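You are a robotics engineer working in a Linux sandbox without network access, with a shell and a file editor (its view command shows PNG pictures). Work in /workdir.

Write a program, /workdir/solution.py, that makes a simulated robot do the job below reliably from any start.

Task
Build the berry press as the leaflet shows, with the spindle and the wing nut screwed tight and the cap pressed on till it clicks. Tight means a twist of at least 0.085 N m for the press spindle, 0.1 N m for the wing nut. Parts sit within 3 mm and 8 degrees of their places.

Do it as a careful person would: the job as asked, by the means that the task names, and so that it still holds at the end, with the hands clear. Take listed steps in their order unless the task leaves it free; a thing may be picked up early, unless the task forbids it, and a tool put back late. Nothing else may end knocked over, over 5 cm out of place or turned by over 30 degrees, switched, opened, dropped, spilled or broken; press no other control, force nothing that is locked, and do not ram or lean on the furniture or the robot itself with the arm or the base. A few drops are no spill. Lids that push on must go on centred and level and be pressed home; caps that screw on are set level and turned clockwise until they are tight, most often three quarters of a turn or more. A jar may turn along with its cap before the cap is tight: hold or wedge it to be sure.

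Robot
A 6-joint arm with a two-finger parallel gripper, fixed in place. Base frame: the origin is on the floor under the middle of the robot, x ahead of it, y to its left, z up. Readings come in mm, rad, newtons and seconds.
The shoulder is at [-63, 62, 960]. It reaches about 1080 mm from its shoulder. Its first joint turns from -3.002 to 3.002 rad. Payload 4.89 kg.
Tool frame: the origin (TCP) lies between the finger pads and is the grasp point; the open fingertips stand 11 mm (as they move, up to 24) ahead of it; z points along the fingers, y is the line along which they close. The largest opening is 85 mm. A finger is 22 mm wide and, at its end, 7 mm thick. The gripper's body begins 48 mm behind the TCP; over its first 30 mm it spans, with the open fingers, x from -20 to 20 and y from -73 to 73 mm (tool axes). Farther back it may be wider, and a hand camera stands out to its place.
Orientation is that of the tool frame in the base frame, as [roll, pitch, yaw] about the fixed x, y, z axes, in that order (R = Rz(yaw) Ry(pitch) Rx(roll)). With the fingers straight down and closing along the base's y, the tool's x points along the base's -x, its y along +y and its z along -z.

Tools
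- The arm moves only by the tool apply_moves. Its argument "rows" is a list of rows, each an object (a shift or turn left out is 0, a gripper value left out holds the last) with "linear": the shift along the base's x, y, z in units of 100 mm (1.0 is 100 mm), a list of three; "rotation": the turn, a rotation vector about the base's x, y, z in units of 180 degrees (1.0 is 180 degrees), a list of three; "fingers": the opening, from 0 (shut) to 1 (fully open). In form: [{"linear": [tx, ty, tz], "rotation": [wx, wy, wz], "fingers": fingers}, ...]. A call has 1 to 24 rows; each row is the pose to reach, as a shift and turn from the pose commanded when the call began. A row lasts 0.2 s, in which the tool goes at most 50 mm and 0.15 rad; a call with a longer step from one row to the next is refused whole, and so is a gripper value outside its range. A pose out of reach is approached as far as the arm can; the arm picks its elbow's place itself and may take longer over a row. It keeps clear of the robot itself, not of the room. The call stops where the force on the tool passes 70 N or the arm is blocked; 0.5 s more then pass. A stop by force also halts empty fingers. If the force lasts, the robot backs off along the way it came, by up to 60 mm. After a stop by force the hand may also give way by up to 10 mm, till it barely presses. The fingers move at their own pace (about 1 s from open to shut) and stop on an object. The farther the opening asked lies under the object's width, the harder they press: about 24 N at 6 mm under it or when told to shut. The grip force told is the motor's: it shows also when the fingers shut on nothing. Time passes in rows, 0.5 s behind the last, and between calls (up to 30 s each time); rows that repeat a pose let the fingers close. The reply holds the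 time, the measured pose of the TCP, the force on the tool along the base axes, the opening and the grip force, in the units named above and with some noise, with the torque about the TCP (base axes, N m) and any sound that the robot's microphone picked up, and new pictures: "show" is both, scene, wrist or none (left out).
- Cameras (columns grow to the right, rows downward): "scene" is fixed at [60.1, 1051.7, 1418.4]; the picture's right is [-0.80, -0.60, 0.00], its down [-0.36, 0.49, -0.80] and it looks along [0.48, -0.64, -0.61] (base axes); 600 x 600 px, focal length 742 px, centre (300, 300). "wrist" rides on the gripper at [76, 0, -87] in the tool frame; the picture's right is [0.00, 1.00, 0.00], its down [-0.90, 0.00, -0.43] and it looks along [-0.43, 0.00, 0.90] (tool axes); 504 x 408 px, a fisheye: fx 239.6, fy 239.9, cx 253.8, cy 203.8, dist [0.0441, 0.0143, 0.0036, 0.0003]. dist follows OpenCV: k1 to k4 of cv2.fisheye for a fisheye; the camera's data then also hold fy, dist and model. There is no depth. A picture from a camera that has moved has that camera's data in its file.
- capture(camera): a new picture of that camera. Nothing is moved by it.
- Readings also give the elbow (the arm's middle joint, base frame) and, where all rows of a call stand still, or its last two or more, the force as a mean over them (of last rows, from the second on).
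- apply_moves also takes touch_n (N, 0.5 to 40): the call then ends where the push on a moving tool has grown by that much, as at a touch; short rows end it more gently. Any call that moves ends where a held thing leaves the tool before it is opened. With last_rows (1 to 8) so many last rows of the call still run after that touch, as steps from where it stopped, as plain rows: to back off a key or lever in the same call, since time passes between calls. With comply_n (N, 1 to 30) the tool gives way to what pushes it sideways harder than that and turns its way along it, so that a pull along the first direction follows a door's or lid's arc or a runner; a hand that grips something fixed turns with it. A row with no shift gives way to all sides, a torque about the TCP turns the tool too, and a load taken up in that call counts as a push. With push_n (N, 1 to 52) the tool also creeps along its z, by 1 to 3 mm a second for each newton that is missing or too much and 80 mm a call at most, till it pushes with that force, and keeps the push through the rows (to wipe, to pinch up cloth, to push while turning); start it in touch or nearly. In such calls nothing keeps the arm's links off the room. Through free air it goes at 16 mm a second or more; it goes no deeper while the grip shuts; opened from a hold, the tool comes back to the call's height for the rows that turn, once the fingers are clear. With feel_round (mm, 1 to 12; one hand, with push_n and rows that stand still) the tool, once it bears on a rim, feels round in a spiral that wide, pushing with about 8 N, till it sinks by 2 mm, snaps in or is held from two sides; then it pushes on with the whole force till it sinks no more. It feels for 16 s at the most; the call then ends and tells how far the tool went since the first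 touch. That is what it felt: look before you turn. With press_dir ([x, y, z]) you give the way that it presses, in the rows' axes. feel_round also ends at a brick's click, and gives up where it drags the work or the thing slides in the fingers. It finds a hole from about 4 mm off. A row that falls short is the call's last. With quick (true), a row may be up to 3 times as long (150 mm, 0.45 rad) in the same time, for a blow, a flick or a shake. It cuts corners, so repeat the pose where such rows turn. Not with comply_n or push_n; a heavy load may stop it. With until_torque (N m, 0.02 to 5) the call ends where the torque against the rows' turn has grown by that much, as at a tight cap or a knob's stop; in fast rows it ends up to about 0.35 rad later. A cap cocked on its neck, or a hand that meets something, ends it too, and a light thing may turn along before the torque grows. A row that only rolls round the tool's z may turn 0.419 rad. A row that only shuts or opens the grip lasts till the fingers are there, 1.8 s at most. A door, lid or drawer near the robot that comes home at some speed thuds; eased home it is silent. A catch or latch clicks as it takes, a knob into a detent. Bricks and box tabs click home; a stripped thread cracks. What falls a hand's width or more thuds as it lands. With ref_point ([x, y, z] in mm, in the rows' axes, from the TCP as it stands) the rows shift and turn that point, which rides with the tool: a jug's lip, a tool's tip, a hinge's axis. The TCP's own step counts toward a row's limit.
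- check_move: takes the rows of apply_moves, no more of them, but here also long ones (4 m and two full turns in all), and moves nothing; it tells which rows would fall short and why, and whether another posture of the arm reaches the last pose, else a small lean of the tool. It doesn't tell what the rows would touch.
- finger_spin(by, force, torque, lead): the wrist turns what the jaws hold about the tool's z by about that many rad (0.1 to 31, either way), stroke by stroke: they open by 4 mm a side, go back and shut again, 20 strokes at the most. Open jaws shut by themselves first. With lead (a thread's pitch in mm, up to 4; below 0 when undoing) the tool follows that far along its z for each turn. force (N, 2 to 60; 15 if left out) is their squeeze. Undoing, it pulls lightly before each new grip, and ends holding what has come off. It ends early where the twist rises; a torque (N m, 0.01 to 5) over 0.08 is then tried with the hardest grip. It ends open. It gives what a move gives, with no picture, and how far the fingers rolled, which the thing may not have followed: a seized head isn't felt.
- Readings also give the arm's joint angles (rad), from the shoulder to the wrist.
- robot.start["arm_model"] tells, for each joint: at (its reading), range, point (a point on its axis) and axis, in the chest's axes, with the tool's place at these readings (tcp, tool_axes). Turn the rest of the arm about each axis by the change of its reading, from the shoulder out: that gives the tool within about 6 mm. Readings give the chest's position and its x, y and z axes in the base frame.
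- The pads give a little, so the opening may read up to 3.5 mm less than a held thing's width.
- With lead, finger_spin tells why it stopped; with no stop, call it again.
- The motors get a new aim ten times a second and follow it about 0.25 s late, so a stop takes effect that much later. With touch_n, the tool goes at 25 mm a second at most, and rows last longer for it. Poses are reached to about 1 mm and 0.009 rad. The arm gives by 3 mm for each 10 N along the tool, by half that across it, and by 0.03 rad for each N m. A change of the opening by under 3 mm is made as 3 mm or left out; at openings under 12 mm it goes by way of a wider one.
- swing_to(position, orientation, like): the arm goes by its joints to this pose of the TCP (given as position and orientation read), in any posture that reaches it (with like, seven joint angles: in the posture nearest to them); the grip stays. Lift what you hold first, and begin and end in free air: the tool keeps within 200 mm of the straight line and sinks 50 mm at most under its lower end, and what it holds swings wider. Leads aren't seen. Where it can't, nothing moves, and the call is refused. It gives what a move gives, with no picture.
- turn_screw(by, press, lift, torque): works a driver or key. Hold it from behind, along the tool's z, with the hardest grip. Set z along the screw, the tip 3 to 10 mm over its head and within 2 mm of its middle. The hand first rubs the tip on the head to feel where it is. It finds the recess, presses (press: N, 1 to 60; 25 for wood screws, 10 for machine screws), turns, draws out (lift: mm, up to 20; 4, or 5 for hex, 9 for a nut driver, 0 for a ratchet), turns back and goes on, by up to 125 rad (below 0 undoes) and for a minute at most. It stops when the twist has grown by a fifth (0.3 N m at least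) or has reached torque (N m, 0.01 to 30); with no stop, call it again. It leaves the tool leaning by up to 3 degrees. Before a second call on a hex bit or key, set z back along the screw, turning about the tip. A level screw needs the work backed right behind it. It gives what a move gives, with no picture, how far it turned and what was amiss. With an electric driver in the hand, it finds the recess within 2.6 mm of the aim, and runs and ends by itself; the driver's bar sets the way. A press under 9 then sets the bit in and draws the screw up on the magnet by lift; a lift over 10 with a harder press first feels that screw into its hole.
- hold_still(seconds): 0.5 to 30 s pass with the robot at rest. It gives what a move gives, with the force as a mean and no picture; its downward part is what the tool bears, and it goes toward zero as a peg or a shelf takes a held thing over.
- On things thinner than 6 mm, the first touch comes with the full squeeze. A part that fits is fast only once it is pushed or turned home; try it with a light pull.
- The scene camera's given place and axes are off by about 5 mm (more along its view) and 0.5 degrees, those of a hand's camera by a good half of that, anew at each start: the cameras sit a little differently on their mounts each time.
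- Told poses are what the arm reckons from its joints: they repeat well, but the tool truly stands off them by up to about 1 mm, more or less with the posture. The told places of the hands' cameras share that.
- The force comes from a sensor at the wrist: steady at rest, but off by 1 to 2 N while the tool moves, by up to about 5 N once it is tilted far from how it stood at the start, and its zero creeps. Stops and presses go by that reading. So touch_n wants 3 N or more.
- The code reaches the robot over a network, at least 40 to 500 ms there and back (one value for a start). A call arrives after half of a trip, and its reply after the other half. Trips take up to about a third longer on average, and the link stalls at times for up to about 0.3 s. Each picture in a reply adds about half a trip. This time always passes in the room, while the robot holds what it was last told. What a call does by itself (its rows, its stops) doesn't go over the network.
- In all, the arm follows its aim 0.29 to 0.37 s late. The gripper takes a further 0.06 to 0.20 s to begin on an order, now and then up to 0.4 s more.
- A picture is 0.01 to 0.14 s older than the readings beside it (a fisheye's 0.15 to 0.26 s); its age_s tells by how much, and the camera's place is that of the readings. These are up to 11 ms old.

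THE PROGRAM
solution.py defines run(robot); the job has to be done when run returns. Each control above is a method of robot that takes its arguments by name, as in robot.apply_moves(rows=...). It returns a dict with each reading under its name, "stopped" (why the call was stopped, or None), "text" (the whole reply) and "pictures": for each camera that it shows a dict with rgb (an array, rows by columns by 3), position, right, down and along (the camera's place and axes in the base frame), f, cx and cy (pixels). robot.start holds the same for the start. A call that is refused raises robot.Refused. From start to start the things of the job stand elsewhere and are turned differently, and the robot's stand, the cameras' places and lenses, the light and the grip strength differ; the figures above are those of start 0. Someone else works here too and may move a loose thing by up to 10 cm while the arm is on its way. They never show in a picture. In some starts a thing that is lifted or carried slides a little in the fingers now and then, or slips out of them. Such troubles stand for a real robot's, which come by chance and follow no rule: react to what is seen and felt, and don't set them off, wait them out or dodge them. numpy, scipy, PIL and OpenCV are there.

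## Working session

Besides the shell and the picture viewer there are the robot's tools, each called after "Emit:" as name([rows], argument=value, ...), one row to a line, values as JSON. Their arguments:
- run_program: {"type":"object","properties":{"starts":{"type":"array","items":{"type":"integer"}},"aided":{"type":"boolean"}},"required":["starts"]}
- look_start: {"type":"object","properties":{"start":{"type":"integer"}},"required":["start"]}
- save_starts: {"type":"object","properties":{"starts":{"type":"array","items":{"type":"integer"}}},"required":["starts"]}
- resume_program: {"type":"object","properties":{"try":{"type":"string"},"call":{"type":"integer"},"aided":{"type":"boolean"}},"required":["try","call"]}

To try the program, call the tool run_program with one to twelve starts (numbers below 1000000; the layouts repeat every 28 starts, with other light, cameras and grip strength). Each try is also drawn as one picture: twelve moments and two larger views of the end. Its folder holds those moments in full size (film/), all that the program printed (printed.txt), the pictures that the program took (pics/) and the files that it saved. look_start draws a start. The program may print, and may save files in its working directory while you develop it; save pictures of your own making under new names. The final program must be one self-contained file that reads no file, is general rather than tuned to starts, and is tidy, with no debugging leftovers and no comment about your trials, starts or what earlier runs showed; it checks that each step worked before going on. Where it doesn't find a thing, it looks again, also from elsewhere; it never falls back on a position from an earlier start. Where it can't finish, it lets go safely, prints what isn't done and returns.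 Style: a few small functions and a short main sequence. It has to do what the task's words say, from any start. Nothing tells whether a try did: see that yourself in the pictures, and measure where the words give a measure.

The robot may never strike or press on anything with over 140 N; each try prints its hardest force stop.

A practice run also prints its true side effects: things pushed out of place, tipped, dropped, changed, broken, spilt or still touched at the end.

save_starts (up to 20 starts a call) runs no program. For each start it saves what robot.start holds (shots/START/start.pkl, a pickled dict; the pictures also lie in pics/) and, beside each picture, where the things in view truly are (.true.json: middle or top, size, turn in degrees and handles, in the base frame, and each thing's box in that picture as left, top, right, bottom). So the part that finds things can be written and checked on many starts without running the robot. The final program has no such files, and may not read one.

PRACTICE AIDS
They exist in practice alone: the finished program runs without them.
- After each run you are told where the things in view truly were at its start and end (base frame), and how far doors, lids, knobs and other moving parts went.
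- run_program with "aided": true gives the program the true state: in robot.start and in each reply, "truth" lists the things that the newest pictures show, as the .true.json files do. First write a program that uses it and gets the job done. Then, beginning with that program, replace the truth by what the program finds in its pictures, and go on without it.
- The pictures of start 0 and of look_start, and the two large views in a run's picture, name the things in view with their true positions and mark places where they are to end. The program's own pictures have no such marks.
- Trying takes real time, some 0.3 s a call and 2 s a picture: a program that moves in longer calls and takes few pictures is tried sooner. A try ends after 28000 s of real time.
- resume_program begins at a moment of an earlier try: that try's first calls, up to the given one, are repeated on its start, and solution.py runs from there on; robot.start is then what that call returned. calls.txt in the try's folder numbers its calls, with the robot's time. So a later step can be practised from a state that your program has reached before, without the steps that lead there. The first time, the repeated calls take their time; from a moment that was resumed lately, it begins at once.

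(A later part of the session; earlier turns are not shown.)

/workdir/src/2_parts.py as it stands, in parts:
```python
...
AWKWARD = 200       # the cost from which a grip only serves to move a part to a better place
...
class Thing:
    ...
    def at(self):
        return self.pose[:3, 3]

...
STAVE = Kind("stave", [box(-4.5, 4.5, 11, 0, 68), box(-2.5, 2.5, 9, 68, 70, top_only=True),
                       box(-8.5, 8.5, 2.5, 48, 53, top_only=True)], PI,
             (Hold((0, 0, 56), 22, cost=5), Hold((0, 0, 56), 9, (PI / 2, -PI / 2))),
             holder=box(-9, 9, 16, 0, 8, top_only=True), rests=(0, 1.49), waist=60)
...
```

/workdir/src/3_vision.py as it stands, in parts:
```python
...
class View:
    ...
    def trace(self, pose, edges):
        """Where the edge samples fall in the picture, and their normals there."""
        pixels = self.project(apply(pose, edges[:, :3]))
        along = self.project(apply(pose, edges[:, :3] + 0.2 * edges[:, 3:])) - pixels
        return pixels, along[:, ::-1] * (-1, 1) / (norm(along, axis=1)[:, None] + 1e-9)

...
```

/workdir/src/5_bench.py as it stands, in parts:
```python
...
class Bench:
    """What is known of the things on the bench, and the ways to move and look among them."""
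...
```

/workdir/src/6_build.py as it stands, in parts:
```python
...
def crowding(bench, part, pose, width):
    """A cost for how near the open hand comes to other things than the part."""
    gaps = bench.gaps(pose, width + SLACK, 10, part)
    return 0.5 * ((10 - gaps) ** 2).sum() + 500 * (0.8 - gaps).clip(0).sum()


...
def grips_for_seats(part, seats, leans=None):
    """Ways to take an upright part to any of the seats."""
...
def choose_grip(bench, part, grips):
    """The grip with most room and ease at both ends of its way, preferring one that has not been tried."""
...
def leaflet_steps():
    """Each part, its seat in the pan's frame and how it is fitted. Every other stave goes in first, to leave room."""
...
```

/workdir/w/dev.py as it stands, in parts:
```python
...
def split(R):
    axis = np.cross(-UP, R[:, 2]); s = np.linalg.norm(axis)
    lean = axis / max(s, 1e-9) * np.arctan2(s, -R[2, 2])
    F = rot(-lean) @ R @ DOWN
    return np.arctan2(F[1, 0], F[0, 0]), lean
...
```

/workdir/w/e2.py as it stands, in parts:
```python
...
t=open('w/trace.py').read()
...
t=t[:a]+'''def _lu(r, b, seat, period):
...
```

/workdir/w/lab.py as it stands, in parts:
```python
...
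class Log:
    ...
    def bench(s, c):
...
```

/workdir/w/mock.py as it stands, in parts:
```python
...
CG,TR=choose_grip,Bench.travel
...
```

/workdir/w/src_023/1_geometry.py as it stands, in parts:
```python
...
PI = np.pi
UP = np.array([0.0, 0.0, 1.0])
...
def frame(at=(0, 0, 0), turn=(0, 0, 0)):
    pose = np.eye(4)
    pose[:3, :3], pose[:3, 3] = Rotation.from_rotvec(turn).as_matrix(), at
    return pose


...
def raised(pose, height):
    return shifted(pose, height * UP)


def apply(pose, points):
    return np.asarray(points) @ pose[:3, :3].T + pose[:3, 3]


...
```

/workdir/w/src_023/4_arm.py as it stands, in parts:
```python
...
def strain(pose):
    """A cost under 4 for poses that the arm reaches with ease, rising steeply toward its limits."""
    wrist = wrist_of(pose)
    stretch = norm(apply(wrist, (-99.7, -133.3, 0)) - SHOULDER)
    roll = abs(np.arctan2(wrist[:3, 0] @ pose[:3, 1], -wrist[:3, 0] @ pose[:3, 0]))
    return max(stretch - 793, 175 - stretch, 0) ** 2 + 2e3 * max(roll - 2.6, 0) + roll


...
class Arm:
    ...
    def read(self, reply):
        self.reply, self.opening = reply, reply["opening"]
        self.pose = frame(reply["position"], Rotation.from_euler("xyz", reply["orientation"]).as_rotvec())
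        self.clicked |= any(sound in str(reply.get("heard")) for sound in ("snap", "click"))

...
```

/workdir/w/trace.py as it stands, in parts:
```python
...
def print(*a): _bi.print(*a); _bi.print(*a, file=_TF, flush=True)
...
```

```bash
cd /workdir; ls w runs; cat mk.sh; cat w/lab.py; cat w/drops.py; cat w/trace.py
```

```text
runs:
003_start0
004_start18
005_start18
006_start18
007_start18
008_start18
009_start18
010_start18
011_start18
012_start18
013_start18
014_start18
015_start18
016_start1
016_start11
016_start2
016_start3
016_start4
016_start8
017_start0
017_start22
017_start3
018_start0
018_start22
018_start3
019_start10
019_start20
019_start21
019_start22
019_start23
019_start26
020_start10
020_start11
020_start19
020_start20
020_start22
020_start4
021_start15
021_start21
021_start22
021_start26
021_start3
021_start8
022_start2
022_start22
022_start23
023_start29
023_start33
023_start34
023_start35
023_start37
023_start40
023_start41
023_start42
023_start44
023_start45
023_start52
023_start53
024_start0
024_start12
024_start14
024_start24
024_start27
024_start9

w:
a.png
b.png
cal1.pkl
cal11.pkl
cal2.pkl
cal3.pkl
cal4.pkl
cal8.pkl
cap.py
dev.py
drops.py
e1.py
e2.py
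e3.py
e4.py
faults.py
inv.py
lab.py
leaf.png
m18.npy
mock.py
o1
o1.txt
o2
o2.txt
rep.py
sheet.py
sheet0.png
sheet12.png
sheet18.png
sheet24.png
sheet6.png
show.py
src_018
src_020
src_021
src_022
src_023
sub.py
t1.py
t10.py
t11.py
t12.py
t13.py
t14.py
t15.py
t16.py
t17.py
t18.py
t19.py
t2.py
t20.py
t21.py
t22.py
t23.py
t24.py
t25.py
t26.py
t3.py
t30.py
t31.py
t32.py
t33.py
t34.py
t35.py
t36.py
t37.py
t38.py
t39.py
t4.py
t40.py
t5.py
t6.py
t7.py
t8.py
t9.py
tight.py
trace.py
vis.py
#!/bin/bash
cd /workdir; cat src/[0-9]*.py > solution.py; [ "$1" = final ] || cat w/trace.py $1 >> solution.py; python3 -m pyflakes solution.py 2>/dev/null; python3 -c "import ast;ast.parse(open('/workdir/solution.py').read())"; wc -l solution.py
import glob, pickle, time, sys
exec(''.join(open(f).read() for f in sorted(glob.glob('/workdir/src/[0-9]*.py'))))
np.set_printoptions(precision=2, suppress=True, linewidth=170)
KINDS={k.name:k for k in [k for g in KIT for k in g]+[PAN]}
def toolpose(d):
    T = np.eye(4); T[:3,:3] = Rotation.from_euler('xyz', d['orientation']).as_matrix(); T[:3,3] = d['position']; return T
def load(path):
    L = pickle.load(open(path + '/log.pkl', 'rb')); mount = np.eye(4)
    V = {n: View(d['pictures']['wrist'], Thing(gripper(round(d['opening'])), toolpose(d)), mount) for n, d in L if 'wrist' in d['pictures']}
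    return V, dict(L), mount
class Log:
        L = pickle.load(open('/workdir/runs/' + path + '/log.pkl', 'rb'))
        s.raw = {e[1]: e for e in L if e[0] == 'view'}; s.calls = {e[1]: e for e in L if e[0] == 'call'}; s.ids = list(s.raw)
        s.old = int(path[:3]) <= 23; s.mount = s.raw[s.ids[-1]][5]['mount'].copy()
    def view(s, c):
        _, _, lens, pose, o, _ = s.raw[c]
        return View(dict(lens, rgb=cv2.imdecode(lens['rgb'], 1)), Thing(gripper(round(o)), pose), s.mount)
    def bench(s, c):
        _, _, _, pose, o, st = s.raw[c]; b = Bench.__new__(Bench)
        b.arm = type('A', (), dict(pose=pose, aim=pose, opening=o))()
        b.board = None if st['board'] is None else Thing(BOARD, st['board']); b.leaflet = b.board and Thing(LEAFLET, b.board.pose @ frame((273, 0, 0)))
        b.pan = None if st['pan'] is None else Thing(PAN, st['pan'])
        fix = lambda n, p: p @ spin(PI / 2) if s.old and n == 'stave' else p
        b.loose = [Thing(KINDS[n], fix(n, p)) for n, p in st['loose']]
        for n, p in st['built']: p = fix(n, p); b.loose.append(Thing(KINDS[n], p)); b.build_in(b.loose[-1], p)
        b.truth = st.get('truth'); b.tried = []; b.holders = []
        l = st['load']; b.load = l and Load(KINDS[l[0]], l[1], width=l[2], taken_at=l[3])
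        return b
def overlay(v, things, half=60, k=4, others=(), centre=None, label='', dots=True):
    uvs = [v.project(apply(t.pose, v.visible(t, others)[:, :3])) for t in things]
    uv = np.vstack(uvs) if uvs else np.zeros((0,2)); c = (uv.mean(0) if centre is None and len(uv) else np.array(centre if centre is not None else (252,204))).round()
    A = np.array([[k, 0, (half - c[0]) * k], [0, k, (half - c[1]) * k]], float)
    im = cv2.warpAffine(v.lens['rgb'][:, :, ::-1], A, (int(2 * half * k),) * 2, flags=cv2.INTER_CUBIC)
    for p in uv[:len(uv)*dots] @ A[:, :2].T + A[:, 2]: cv2.circle(im, tuple(np.round(p * 16).astype(int)), 16, (0, 255, 0), -1, cv2.LINE_AA, 4)
    cv2.putText(im, label, (5, 20), 0, 0.6, (0, 255, 255), 2)
    return im
def sheet(ims, cols, path='/workdir/w/a.png'):
    ims = list(ims)
    while len(ims) % cols: ims.append(ims[0] * 0)
    cv2.imwrite(path, np.vstack([np.hstack(ims[i:i + cols]) for i in range(0, len(ims), cols)]))
def desc(t): return f"{t.kind.name:8s} {t.at.round(1)} yaw {np.degrees(yaw_of(t.pose)):6.1f} tilt {np.degrees(norm(lean_of(t.pose[:3,2]))):4.1f} s {t.score:.2f}"
def dm(a, b):
    m = inv(a) @ b
    return f"d{m[:3,3].round(1)} r{np.degrees(turn_of(m)).round(1)}"
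_lu0, _seen, _drop = line_up, [], []
def line_up(bench, seat, period):
    name = bench.load.kind.name; _seen.append(name); n = _seen.count(name)
    if (name, n) in (('stave', 1), ('stave', 4), ('stave', 8), ('hoop', 1), ('plate', 1), ('block', 1), ('washer', 1), ('wing nut', 1), ('cap', 1)): _drop.append(bench)
    try: return _lu0(bench, seat, period)
    finally: _drop.clear()
_fo0 = Arm.follow
def _follow(arm, path, opening=None, **k):
    if not _drop: return _fo0(arm, path, opening, **k)
    b = _drop.pop(); rng = np.random.default_rng(int(abs(arm.pose[:3, 3]).sum() * 10))
    ok = [i for i, p in enumerate(path) if norm(b.carried(p)[0].at[:2] - b.pan.at[:2]) > 115 + 50 * (b.load.kind in (HOOP, PLATE))]
    i = int(rng.choice(ok)) if ok else 0; i = max(i - 2, 0)
    if i > 15: _fo0(arm, path[:i - 6]); path, i = path[i - 6:], 6
    rows = [dict(linear=list((p[:3, 3] - arm.aim[:3, 3]) / 100), rotation=list(turn_of(p @ inv(arm.aim)) / PI), **({'fingers': (b.load.width + 25) / 85} if j >= i else {})) for j, p in enumerate(path[:i + 4])]
    _p('FAULT drop False', b.load.kind.name, 'at', b.carried(path[min(i + 2, len(path) - 1)])[0].at.round())
    arm.call('apply_moves', rows=rows); arm.set_fingers(0)
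    return False
Arm.follow = _follow
def _truth(r, b, thing):
    for x in _S.get('truth') or []:
        if thing.kind.name in x['name'] and norm(thing.middle - x['centre']) < 40 and (x['tilt'] > 5 or thing.tilt): _p('  truth', x['centre'], 'yaw', x['yaw'], 'tilt', x['tilt'], 'mine', thing.middle.round(1))
_wrap(Bench, 'locate', _truth)


# ======== DEV TRACE ========
import pickle as _pk, time as _tm, traceback as _tb, builtins as _bi
_LOG, _S = [], dict(built=[], fit=None, n=0, t=0.0, calls=0)
np.set_printoptions(precision=1, suppress=True, linewidth=200)
_TF = open('trace.txt', 'w')
def _p(*a): _bi.print(f"[{_S['t']:6.1f} c{_S['calls']}]", *a, file=_TF, flush=True)
def print(*a): _bi.print(*a); _bi.print(*a, file=_TF, flush=True)
def _d(t): return f"{t.kind.name} {t.at.round(1)} yaw {np.degrees(yaw_of(t.pose)):.1f} tilt {np.degrees(norm(lean_of(t.pose[:3,2]))):.1f} s {t.score:.2f}"
def _m(a, b):
    m = inv(a) @ b
    return f"d{m[:3,3].round(1)} r{np.degrees(turn_of(m)).round(1)}"
def _wrap(owner, name, after):
    get, put = (owner.get, owner.__setitem__) if isinstance(owner, dict) else (lambda n: getattr(owner, n), lambda n, v: setattr(owner, n, v))
    f = get(name)
    def g(*a, **k):
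        r = f(*a, **k); after(r, *a, **k); return r
    put(name, g)
_G = globals()
_wrap(_G, 'fit', lambda r, views, thing, *a, **k: _S.update(fit=(thing.pose.copy(), r)))
def _lastfit(): return f"{_m(_S['fit'][0], _S['fit'][1].pose)} s {_S['fit'][1].score:.2f}"
def _call(r, arm, control, **k):
    y = arm.reply; _S['t'] = y['time']; _S['calls'] += 1
    _LOG.append(('call', _S['calls'], control, {a: b for a, b in k.items() if a != 'rows'}, {a: b for a, b in y.items() if a not in ('pictures', 'truth')}))
    if 'rows' in k and k.get('touch_n', 0) > 5 or y['stopped'] and 'touch_n' not in k or y.get('heard') or control != 'apply_moves' or 'push_n' in k:
        _p('   call', control, {a: b for a, b in k.items() if a != 'rows'}, 'stopped:', y['stopped'], 'heard:', y.get('heard'), y['position'], 'F', y['wrist_force'], 'T', y['torque'], 'o', y['opening'],
           [l for l in y['text'].split('\n') if l.split(':')[0] not in y and l.strip() and l.strip()[0] not in '[]'])
_wrap(Arm, 'call', _call)
def _view(v, arm):
    _S['calls'] += 1; _S['n'] += 1; _S['vpose'] = arm.pose; b = _S.get('bench')
    state = dict(mount=arm.mount.copy(), board=b.board and b.board.pose, pan=b.pan and b.pan.pose, loose=[(t.kind.name, t.pose) for t in b.loose],
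                 built=list(_S['built']), truth=_S.get('truth'), load=b.load and (b.load.kind.name, b.load.pose, b.load.width, b.load.taken_at))
    _LOG.append(('view', _S['calls'], dict(v.lens, rgb=cv2.imencode('.png', v.lens['rgb'])[1]), arm.pose, arm.opening, state))
_wrap(Arm, 'view', _view)
_wrap(Bench, '__init__', lambda r, b, robot: _S.update(bench=b))
def _stock(r, b):
    _p('stock', _d(b.board), '|', _d(b.pan), 'mount', b.arm.mount[:3, 3], turn_of(b.arm.mount) * 100)
    _p('   staves', ' '.join(f'{t.score:.2f}' for t in b.loose if t.kind is STAVE))
    for t in b.loose:
        if t.kind is not STAVE: _p('  ', _d(t))
_wrap(Bench, 'take_stock', _stock)
for _n in ('fit_pan', 'fit_resting'): _wrap(_G, _n, lambda r, *a, **k: _S.update(found=r))
_measure = Bench.measure
def _meas(b, thing, guess):
    old = guess.pose; sc = []; r0 = _G['rated']
    def rr(views, *a):
        t = r0(views, *a)
        if len(views) == 1: sc.append(round(float(t.score), 2))
        return t
    _G['rated'] = rr
    try: ok = _measure(b, thing, guess)
    finally: _G['rated'] = r0
    _p('measure', ok, _d(_S['found']), _m(old, _S['found'].pose), sc); return ok
Bench.measure = _meas
_wrap(Bench, 'has_stayed', lambda r, b, t, v: _p('  stayed', t.kind.name, r, _lastfit()))
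def _lu(r, b, seat, period):
    t = b.carried(_S['vpose'])[0]; mid = apply(t.pose, [0, 0, t.kind.points[:, 2].max() / 2])
    for x in _S.get('truth') or []:
        if t.kind.name in x['name'] and norm(mid - x['centre']) < 20: _p('  load', t.kind.name, f"d{(x['centre'] - mid).round(1)} tilt {x['tilt']}")
_wrap(_G, 'line_up', _lu)
_wrap(Bench, 'build_in', lambda r, b, part, seat: _S['built'].append((part.kind.name, seat)))
class _Proxy:
    def __init__(s, robot): s._r = robot
    def __getattr__(s, n): return getattr(s._r, n)
    def capture(s, **k):
        r = s._r.capture(**k); _S['truth'] = r.get('truth'); return r
_wrap(_G, 'sits_at', lambda r, b, part, seat: _p('  SITS', part.kind.name, r, _lastfit()))
_wrap(_G, 'choose_grip', lambda r, b, part, seat: _p('  grip w', r.width, *['yaw %.0f lean %.0f gap %.1f |' % (np.degrees(yaw_of(g @ DOWN)), np.degrees(norm(lean_of(-g[:3, 2]))), b.gaps(g, r.width + SLACK, 10, part).min()) for g in (r.here, r.there)], 'cost %.0f %.0f %.0f' % (r.cost, strain(r.here), crowding(b, part, r.here, r.width))))
_wrap(Arm, 'feel_to', lambda r, arm, goal: _p('  feel', round(r, 1), 'touch' if arm.reply['stopped'] else '', (arm.pose - goal)[:2, 3], 'F', arm.reply['wrist_force'], 'o', arm.opening))
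_run = run
def run(robot):
    t0 = _tm.process_time()
    try: _run(_Proxy(robot))
    except Exception: _tb.print_exc(file=__import__('sys').stdout)
    _p('cpu', round(_tm.process_time() - t0), 'views', _S['n'])
    _pk.dump(_LOG, open('log.pkl', 'wb'))
```

```bash
cd /workdir && cat w/mock.py; cat w/rep.py; cat w/t40.py | head -50
```

```text
import glob, json, pickle, sys, time
exec(''.join(open(f).read() for f in sorted(glob.glob('/workdir/src/[0-9]*.py'))))
np.set_printoptions(precision=1, suppress=True, linewidth=170)
NAMES={'stave':STAVE,'hoop':HOOP,'spindle':SPINDLE,'plate':PLATE,'block':BLOCK,'washer':WASHER,'nut':NUT,'cap':CAP}
def truth(s):
    T={}
    for f in glob.glob(f'/workdir/shots/{s}/pics/*.true.json'):
        d=json.load(open(f)); d=d['things'] if isinstance(d,dict) else d
        for t in d: T[t['name'],tuple(np.round(np.array(t['centre'])/5))]=t
    return list(T.values())
def stretch(pose):
    wrist = pose[:3, 3] - 242 * pose[:3, 2]; side = spin(bearing(wrist))[:3, 1]; out = np.cross(pose[:3, 2], side)
    return norm(wrist - 99.7 * out / norm(out) - 133.3 * side - SHOULDER), abs(np.arctan2(out @ pose[:3, 1], -out @ pose[:3, 0]))
class Mock:
    class Refused(Exception): pass
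    def __init__(s,start):
        s.start=start; s.pose=frame(start['position'],Rotation.from_euler('xyz',start['orientation']).as_rotvec()); s.o=85; s.t=0; s.width=0; s.worst=(0,); s.roll=0; s.calls=0; s.n=0; s.gap=(99,)
    def reply(s,**k):
        s.calls+=1
        return dict(dict(position=s.pose[:3,3].copy(),orientation=Rotation.from_matrix(s.pose[:3,:3]).as_euler('xyz'),opening=s.o,stopped=None,wrist_force=[0,0,0],torque=[0,0,0.3*(s.calls%2)*(1 if s.calls%4==1 else -1)],time=s.t),**k)
    def apply_moves(s,rows,**k):
        assert 1<=len(rows)<=24; p0=prev=s.pose
        for r in rows:
            p=frame(p0[:3,3]+100*np.array(r.get('linear',[0,0,0])),PI*np.array(r.get('rotation',[0,0,0])))@frame(-p0[:3,3])@p0
            d=inv(prev)@p; w=turn_of(d); assert norm(d[:3,3])<50 and (norm(w)<0.15 or (norm(w[:2])<1e-3 and norm(w)<0.419)),(d[:3,3],w); prev=p
            st,ro=stretch(p); s.worst=max(s.worst,(round(st),s.what,tuple(p[:3,3].round()))); s.roll=max(s.roll,ro)
            if 'fingers' in r: assert 0<=r['fingers']<=1; s.o=r['fingers']*85 or s.width
            if s.check: s.gap=min(s.gap,(round(s.bench.gaps(p,s.o,30).min(),1),s.what))
        s.pose=prev; s.t+=0.2*len(rows)+0.8
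        if 'until_torque' in k:
            s.n+=1
            if s.n==12: return s.reply(stopped='torque')
        if k.get('touch_n',0)>5: return s.reply(stopped='touch')
        return s.reply(heard='snap' if 'push_n' in k else None)
    def finger_spin(s,**k): s.t+=110; return s.reply(stopped='torque')
def go(s):
    robot=Mock(pickle.load(open(f'/workdir/shots/{s}/start.pkl','rb'))); robot.what='stock'; robot.check=False; grips=[]
    def stock(b):
        robot.bench=b
        for t in truth(s):
            yaw=np.radians(t['yaw']); c=t['centre']; z=t['foot_top_z'][0]
            if 'pan' in t['name']: b.pan=Thing(PAN,frame((*c[:2],750),yaw*UP)@frame((0,10,0)))
            for n,k in NAMES.items():
                if n in t['name'] and not (n=='spindle' and 'cap' in t['name']): b.loose.append(Thing(k,frame((*c[:2],max(z,740)),(yaw+(k is STAVE)*PI/2)*UP)))
        st=np.array([t.at for t in b.loose if t.kind is STAVE]); b.board=Thing(BOARD,frame((st[:,0].max()+41,st[:,1].max()-331,740))); b.leaflet=Thing(LEAFLET,b.board.pose@frame((273,0,0)))
        for k,n in [i for g in KIT for i in g.items()]:
            while sum(t.kind is k for t in b.loose)<n: b.loose.append(Thing(k,frame({SPINDLE:(st[:,0].max()+125,st[:,1].max()-470,750)}.get(k,(400+90*len(b.loose)%270,-90,740)))))
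        cap=[t for t in b.loose if t.kind is CAP][0]; cap.pose=b.board.pose@frame((-40,-420,0),s*UP)@frame(turn=(0,s%3*PI/2,0)); cap.pose=raised(cap.pose,740-cap.points[:,2].min())
        b.holders=[Thing(p.kind,p.pose) for p in b.loose if p.kind.holder]
        if s%2: nut=[t for t in b.loose if t.kind is NUT][0]; nut.pose=end_for_end(nut).pose
        sv=[t for t in b.loose if t.kind is STAVE][s%10]; sv.pose=shifted(resting(STAVE,s*1.3,1.49,750),(sv.at[0]+30,sv.at[1]-60,0))
    def loc(b,t):
        robot.what=t.kind.name; t.pose=settled(t).pose if t.score==0 else t.pose; t.score=1; b.close_views(t)
    Bench.locate=loc
    Bench.take_stock=stock; Arm.view=lambda a: setattr(robot,'t',robot.t+0.8)
    def measure(b,t): robot.what=t.kind.name; b.close_views(t); return True
    Bench.measure=measure; Bench.has_stayed=lambda *a: True
    G=globals(); G['measure_load']=lambda l,v: l.pose
    def sits(b,part,seat): b.close_views(Thing(part.kind,b.pan.pose@seat)); return True
    G['sits_at']=sits
    def cg(b,part,seat):
        r=CG(b,part,seat); grips.append('*'*bool(part.tilt)); robot.width=r.width; grips.append(f"{part.kind.name[:2]}{r.width:.0f}/{np.degrees(norm(lean_of(-r.here[:3,2]))):.0f}/{b.gaps(r.here,r.width+SLACK,10,part).min():.0f}"); return r
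    G['choose_grip']=cg
    def tr(b,*a):
        robot.check=True; TR(b,*a); robot.check=False
    Bench.travel=tr
    t0=time.time(); run(robot); print(s,'t',round(robot.t),'calls',robot.calls,'cpu',round(time.time()-t0),'stretch',robot.worst,'roll',round(robot.roll,2),'gap',robot.gap,'\n   ',' '.join(grips))
CG,TR=choose_grip,Bench.travel
for s in sys.argv[1:]: go(int(s))
import re,sys,glob
for f in sorted(glob.glob(f'/workdir/runs/{sys.argv[1]}_*/trace.txt')):
    T=open(f).read().split('\n'); print('==',f.split('/')[-2],[l for l in T if l.startswith(('The press','Stopped','Trace'))], T[-2][:9])
    for l in T:
        n=lambda p: [float(x) for x in re.search(p,l).group(1).split()]
        odd=l.startswith('Trying') or 'False' in l or "'feel_round': 6" in l or 'thud' in l or 'crack' in l
        if ' SITS ' in l: odd|=float(l.split()[-1])<0.22 or max(map(abs,n(r' d\[(.*?)\]')))>1.9 or max(map(abs,n(r' r\[(.*?)\]')))>4
        if ' stayed ' in l: odd|=float(l.split()[-1])<0.2 or max(map(abs,n(r' d\[(.*?)\]')))>1.9
        if ' load ' in l: odd|=max(map(abs,n(r' d\[(.*?)\]')))>2.2
        if ' measure ' in l: odd|=float(re.search(r' s (\S+)',l).group(1))<0.25
        if ' grip w' in l and 'plate' not in prev: odd|=min(float(x) for x in re.findall(r'gap (\S+)',l))<0.5
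        if ' feel ' in l: odd|=float(l.split('feel')[1].split()[0])>60
        if odd: print('  ',(prev.split(']')[1].split('[')[0][8:] if ' grip w' in l else ''),re.sub(r'\s+',' ',l)[:int(sys.argv[2]) if len(sys.argv)>2 else 125])
        prev=l
exec(open('/workdir/w/lab.py').read())
import sys
K=Kind("spout",SPOUT)
for r in sys.argv[1:]:
    L=Log(r); b=L.bench(L.ids[18]); vs=[L.view(c) for c in L.ids[11:16]]; P=b.pan.pose
    sc=[sum(v.shown(T,e)[0].sum() for v,e in sightings(vs,Thing(K,T),())) for T in (P@spin(k*PI/5) for k in range(10))]
    s2=[rated(vs,Thing(K,T)).score for T in (P@spin(k*PI/5) for k in range(10))]
    print(r[-8:],np.round(sc),np.round(s2,2))
```

```bash
cd /workdir/w && cat > mock2.py <<'EOF'
src=open('/workdir/w/mock.py').read()
src=src.replace("        sv=[t for t in b.loose if t.kind is STAVE][s%10]","        #").replace("        if s%2: nut=","        #").replace("cap.pose=b.board.pose@frame((-40,-420,0),s*UP)@frame(turn=(0,s%3*PI/2,0))","cap.pose=b.board.pose@frame((-40,-420,0),s*UP)")
src=src.replace("CG,TR=choose_grip,Bench.travel","""CG,TR=choose_grip,Bench.travel
AW=[]
def is_awkward(bench, part, grip):
    poses = grip.here, raised(grip.there, 10)
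    c=grip.cost , strain(grip.here) , *(crowding(bench, part, pose, grip.width) for pose in poses)
    if sum(c)>100: print('   awk',part.kind.name,part.at.round(),np.round(c))
    return sum(c)>AWKWARD
""").replace("'\\n   ',' '.join(grips))",")")
exec(src)
EOF
(python3 mock2.py $(seq 0 13) > o1 2>&1 &  python3 mock2.py $(seq 14 27) > o2 2>&1; wait); cat o1 o2 | grep -v '^Stopped' | cut -c1-150
```

```text
0 t 980 calls 366 cpu 18 stretch (793, 'stave', (np.float64(450.0), np.float64(794.0), np.float64(885.0))) roll 2.77 gap (np.float64(12.4), 'stave')
1 t 990 calls 370 cpu 18 stretch (801, 'hoop', (np.float64(583.0), np.float64(786.0), np.float64(882.0))) roll 2.77 gap (np.float64(10.6), 'stave')
The press is built.
2 t 964 calls 337 cpu 20 stretch (797, 'stave', (np.float64(535.0), np.float64(841.0), np.float64(932.0))) roll 2.46 gap (np.float64(8.9), 'stave')
The press is built.
3 t 973 calls 341 cpu 20 stretch (801, 'hoop', (np.float64(583.0), np.float64(786.0), np.float64(882.0))) roll 2.59 gap (np.float64(10.6), 'stave')
4 t 1002 calls 370 cpu 19 stretch (806, 'stave', (np.float64(741.0), np.float64(545.0), np.float64(979.0))) roll 2.77 gap (np.float64(10.6), 'stave')
5 t 979 calls 366 cpu 17 stretch (784, 'stave', (np.float64(533.0), np.float64(738.0), np.float64(885.0))) roll 2.77 gap (np.float64(9.7), 'stave')
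The press is built.
6 t 959 calls 337 cpu 19 stretch (795, 'stave', (np.float64(535.0), np.float64(841.0), np.float64(922.0))) roll 2.25 gap (np.float64(10.6), 'stave')
7 t 980 calls 366 cpu 17 stretch (786, 'hoop', (np.float64(526.0), np.float64(755.0), np.float64(829.0))) roll 2.77 gap (np.float64(11.3), 'stave')
   awk washer [556. 145. 740.] [  24.    1. 1662.    0.]
   awk washer [526. 194. 747.] [  0.   0. 520.   0.]
   awk washer [526. 194. 747.] [  0.   0. 520.   0.]
   awk washer [526. 194. 747.] [  0.   1. 520.   0.]
   awk washer [526. 194. 747.] [  0.   1. 520.   0.]
   awk washer [526. 194. 747.] [  0.   1. 520.   0.]
   awk washer [526. 194. 747.] [  0.   1. 520.   0.]
   awk washer [526. 194. 747.] [  0.   2. 520.   0.]
8 t 885 calls 294 cpu 26 stretch (794, 'stave', (np.float64(435.0), np.float64(845.0), np.float64(921.0))) roll 2.37 gap (np.float64(11.3), 'stave')
9 t 996 calls 370 cpu 18 stretch (801, 'hoop', (np.float64(583.0), np.float64(786.0), np.float64(882.0))) roll 2.77 gap (np.float64(10.6), 'stave')
The press is built.
10 t 957 calls 337 cpu 19 stretch (784, 'stave', (np.float64(533.0), np.float64(738.0), np.float64(885.0))) roll 2.24 gap (np.float64(12.4), 'stave')
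   awk washer [423. 147. 740.] [  24.    1. 1755.    0.]
   awk washer [426. 194. 747.] [  0.   0. 520.   0.]
   awk washer [426. 194. 747.] [  0.   0. 520.   0.]
   awk washer [426. 194. 747.] [  0.   1. 520.   0.]
   awk washer [426. 194. 747.] [  0.   1. 520.   0.]
   awk washer [426. 194. 747.] [  0.   1. 520.   0.]
   awk washer [426. 194. 747.] [  0.   1. 520.   0.]
   awk washer [426. 194. 747.] [  0.   2. 520.   0.]
11 t 892 calls 296 cpu 26 stretch (793, 'stave', (np.float64(533.0), np.float64(748.0), np.float64(885.0))) roll 2.33 gap (np.float64(10.6), 'stave')
The press is built.
12 t 958 calls 337 cpu 17 stretch (792, 'stave', (np.float64(526.0), np.float64(800.0), np.float64(922.0))) roll 1.77 gap (np.float64(9.7), 'stave')
13 t 984 calls 366 cpu 16 stretch (793, 'stave', (np.float64(533.0), np.float64(748.0), np.float64(885.0))) roll 2.77 gap (np.float64(10.6), 'stave')
The press is built.
14 t 956 calls 337 cpu 19 stretch (795, 'stave', (np.float64(320.0), np.float64(855.0), np.float64(922.0))) roll 2.45 gap (np.float64(10.6), 'stave')
   awk washer [377. 244. 740.] [  24.    0. 1503.    0.]
   awk washer [426. 244. 747.] [  0.   0. 520.   0.]
   awk washer [426. 244. 747.] [  0.   0. 520.   0.]
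   awk washer [426. 244. 747.] [  0.   1. 520.   0.]
   awk washer [426. 244. 747.] [  0.   1. 520.   0.]
   awk washer [426. 244. 747.] [  0.   1. 520.   0.]
   awk washer [426. 244. 747.] [  0.   1. 520.   0.]
   awk washer [426. 244. 747.] [  0.   2. 520.   0.]
15 t 883 calls 293 cpu 28 stretch (796, 'stave', (np.float64(425.0), np.float64(800.0), np.float64(920.0))) roll 2.28 gap (np.float64(10.3), 'stave')
The press is built.
16 t 957 calls 337 cpu 19 stretch (797, 'hoop', (np.float64(673.0), np.float64(643.0), np.float64(889.0))) roll 2.21 gap (np.float64(11.3), 'stave')
The press is built.
17 t 958 calls 337 cpu 19 stretch (793, 'stave', (np.float64(452.0), np.float64(793.0), np.float64(885.0))) roll 2.2 gap (np.float64(8.0), 'stave')
18 t 981 calls 366 cpu 18 stretch (793, 'stave', (np.float64(533.0), np.float64(748.0), np.float64(885.0))) roll 2.77 gap (np.float64(10.6), 'stave')
   awk washer [467. 200. 740.] [  24.    2. 1016.    0.]
   awk washer [431. 248. 747.] [  0.   0. 520.   0.]
   awk washer [431. 248. 747.] [  0.   0. 520.   0.]
   awk washer [431. 248. 747.] [  0.   1. 520.   0.]
   awk washer [431. 248. 747.] [  0.   1. 520.   0.]
   awk washer [431. 248. 747.] [  0.   1. 520.   0.]
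   awk washer [431. 248. 747.] [  0.   1. 520.   0.]
   awk washer [431. 248. 747.] [  0.   2. 520.   0.]
19 t 889 calls 298 cpu 26 stretch (806, 'stave', (np.float64(459.0), np.float64(895.0), np.float64(922.0))) roll 2.32 gap (np.float64(6.5), 'stave')
The press is built.
20 t 954 calls 337 cpu 19 stretch (806, 'hoop', (np.float64(543.0), np.float64(748.0), np.float64(919.0))) roll 2.41 gap (np.float64(11.3), 'stave')
   awk washer [558. 143. 740.] [  24.    1. 1189.    0.]
   awk washer [526. 194. 747.] [  0.   0. 520.   0.]
   awk washer [526. 194. 747.] [  0.   0. 520.   0.]
   awk washer [526. 194. 747.] [  0.   1. 520.   0.]
   awk washer [526. 194. 747.] [  0.   1. 520.   0.]
   awk washer [526. 194. 747.] [  0.   1. 520.   0.]
   awk washer [526. 194. 747.] [  0.   1. 520.   0.]
   awk washer [526. 194. 747.] [  0.   2. 520.   0.]
21 t 892 calls 298 cpu 26 stretch (794, 'stave', (np.float64(435.0), np.float64(845.0), np.float64(921.0))) roll 2.37 gap (np.float64(11.3), 'stave')
The press is built.
22 t 959 calls 337 cpu 19 stretch (806, 'hoop', (np.float64(543.0), np.float64(748.0), np.float64(919.0))) roll 2.41 gap (np.float64(11.3), 'stave')
23 t 985 calls 366 cpu 18 stretch (775, 'stave', (np.float64(410.0), np.float64(793.0), np.float64(885.0))) roll 2.77 gap (np.float64(8.0), 'washer')
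The press is built.
24 t 952 calls 337 cpu 19 stretch (794, 'stave', (np.float64(435.0), np.float64(845.0), np.float64(921.0))) roll 2.37 gap (np.float64(11.3), 'stave')
The press is built.
25 t 956 calls 337 cpu 17 stretch (795, 'stave', (np.float64(439.0), np.float64(845.0), np.float64(921.0))) roll 2.37 gap (np.float64(11.3), 'stave')
26 t 991 calls 370 cpu 17 stretch (806, 'hoop', (np.float64(543.0), np.float64(748.0), np.float64(919.0))) roll 2.77 gap (np.float64(11.3), 'stave')
The press is built.
27 t 954 calls 337 cpu 18 stretch (792, 'stave', (np.float64(526.0), np.float64(800.0), np.float64(922.0))) roll 2.25 gap (np.float64(9.7), 'stave')
```

```bash
cd /workdir/w && cat > t41.py <<'EOF'
exec(open('/workdir/w/lab.py').read())
import os,re
for r in sys.argv[1:]:
    r=os.path.basename(r)
    try: L=Log(r)
    except Exception as e: print(r,'no log'); continue
    T=open(f'/workdir/runs/{r}/trace.txt').read().split('\n'); steps=leaflet_steps(); out=[]
    for i,l in enumerate(T):
        m=re.match(r'\[.* c(\d+)\]\s+stayed (.*?) True',l)
        if not m or m.group(2)=='pan': continue
        c=int(m.group(1)); b=L.bench(c); name=m.group(2); n=len(L.raw[c][5]['built'])
        if n>=len(steps): continue
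        part=min((t for t in b.loose if t.kind.name==name),key=lambda t:norm(t.at[:2]-apply(b.arm.pose,(0,0,50))[:2]))
        if part.tilt: continue
        g=choose_grip(b,part,grips_for_seats(part,[b.pan.pose@steps[n][1]]))
        cs=g.cost,strain(g.here),*(crowding(b,part,p,g.width) for p in (g.here,raised(g.there,10)))
        if sum(cs)>90: out.append(f'{name}{n} {np.round(cs)} tilt{np.degrees(part.slant):.0f}')
    print(r,out,flush=True)
EOF
(python3 t41.py ../runs/023_start{29,33,34,35,37,40} ../runs/021_start* > o1 2>&1 &  python3 t41.py ../runs/023_start{41,42,44,45,52,53} ../runs/020_* ../runs/022* > o2 2>&1; wait); cat o1 o2 | cut -c1-250
```

```text
023_start29 ['wing nut16 [ 30.   1. 142.   0.] tilt9']
023_start33 []
023_start34 []
023_start35 []
023_start37 ['block14 [100.   1.   7.   0.] tilt0']
023_start40 []
Traceback (most recent call last):
  File "/workdir/w/t41.py", line 7, in <module>
    T=open(f'/workdir/runs/{r}/trace.txt').read().split('\n'); steps=leaflet_steps(); out=[]
      ~~~~^^^^^^^^^^^^^^^^^^^^^^^^^^^^^^^^
FileNotFoundError: [Errno 2] No such file or directory: '/workdir/runs/021_start15/trace.txt'
023_start41 []
023_start42 ['wing nut16 [200.   0.  25.   0.] tilt0', 'wing nut16 [200.   0.  25.   0.] tilt0', 'wing nut16 [200.   0.  25.   0.] tilt0', 'wing nut16 [200.   0.  26.   0.] tilt0', 'wing nut16 [200.   0.  25.   0.] tilt0', 'wing nut16 [200.   0.  25.
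023_start44 []
023_start45 []
023_start52 ['wing nut16 [200.   0.  28.   0.] tilt0', 'wing nut16 [200.   0.  27.   0.] tilt0', 'wing nut16 [200.   0.  27.   0.] tilt0', 'wing nut16 [200.   0.  27.   0.] tilt0', 'wing nut16 [200.   0.  28.   0.] tilt0', 'wing nut16 [200.   0.  28.
023_start53 []
Traceback (most recent call last):
  File "/workdir/w/t41.py", line 7, in <module>
    T=open(f'/workdir/runs/{r}/trace.txt').read().split('\n'); steps=leaflet_steps(); out=[]
      ~~~~^^^^^^^^^^^^^^^^^^^^^^^^^^^^^^^^
FileNotFoundError: [Errno 2] No such file or directory: '/workdir/runs/020_start10/trace.txt'
```

```bash
cd /workdir && ./mk.sh
```

```text
1315 solution.py
```

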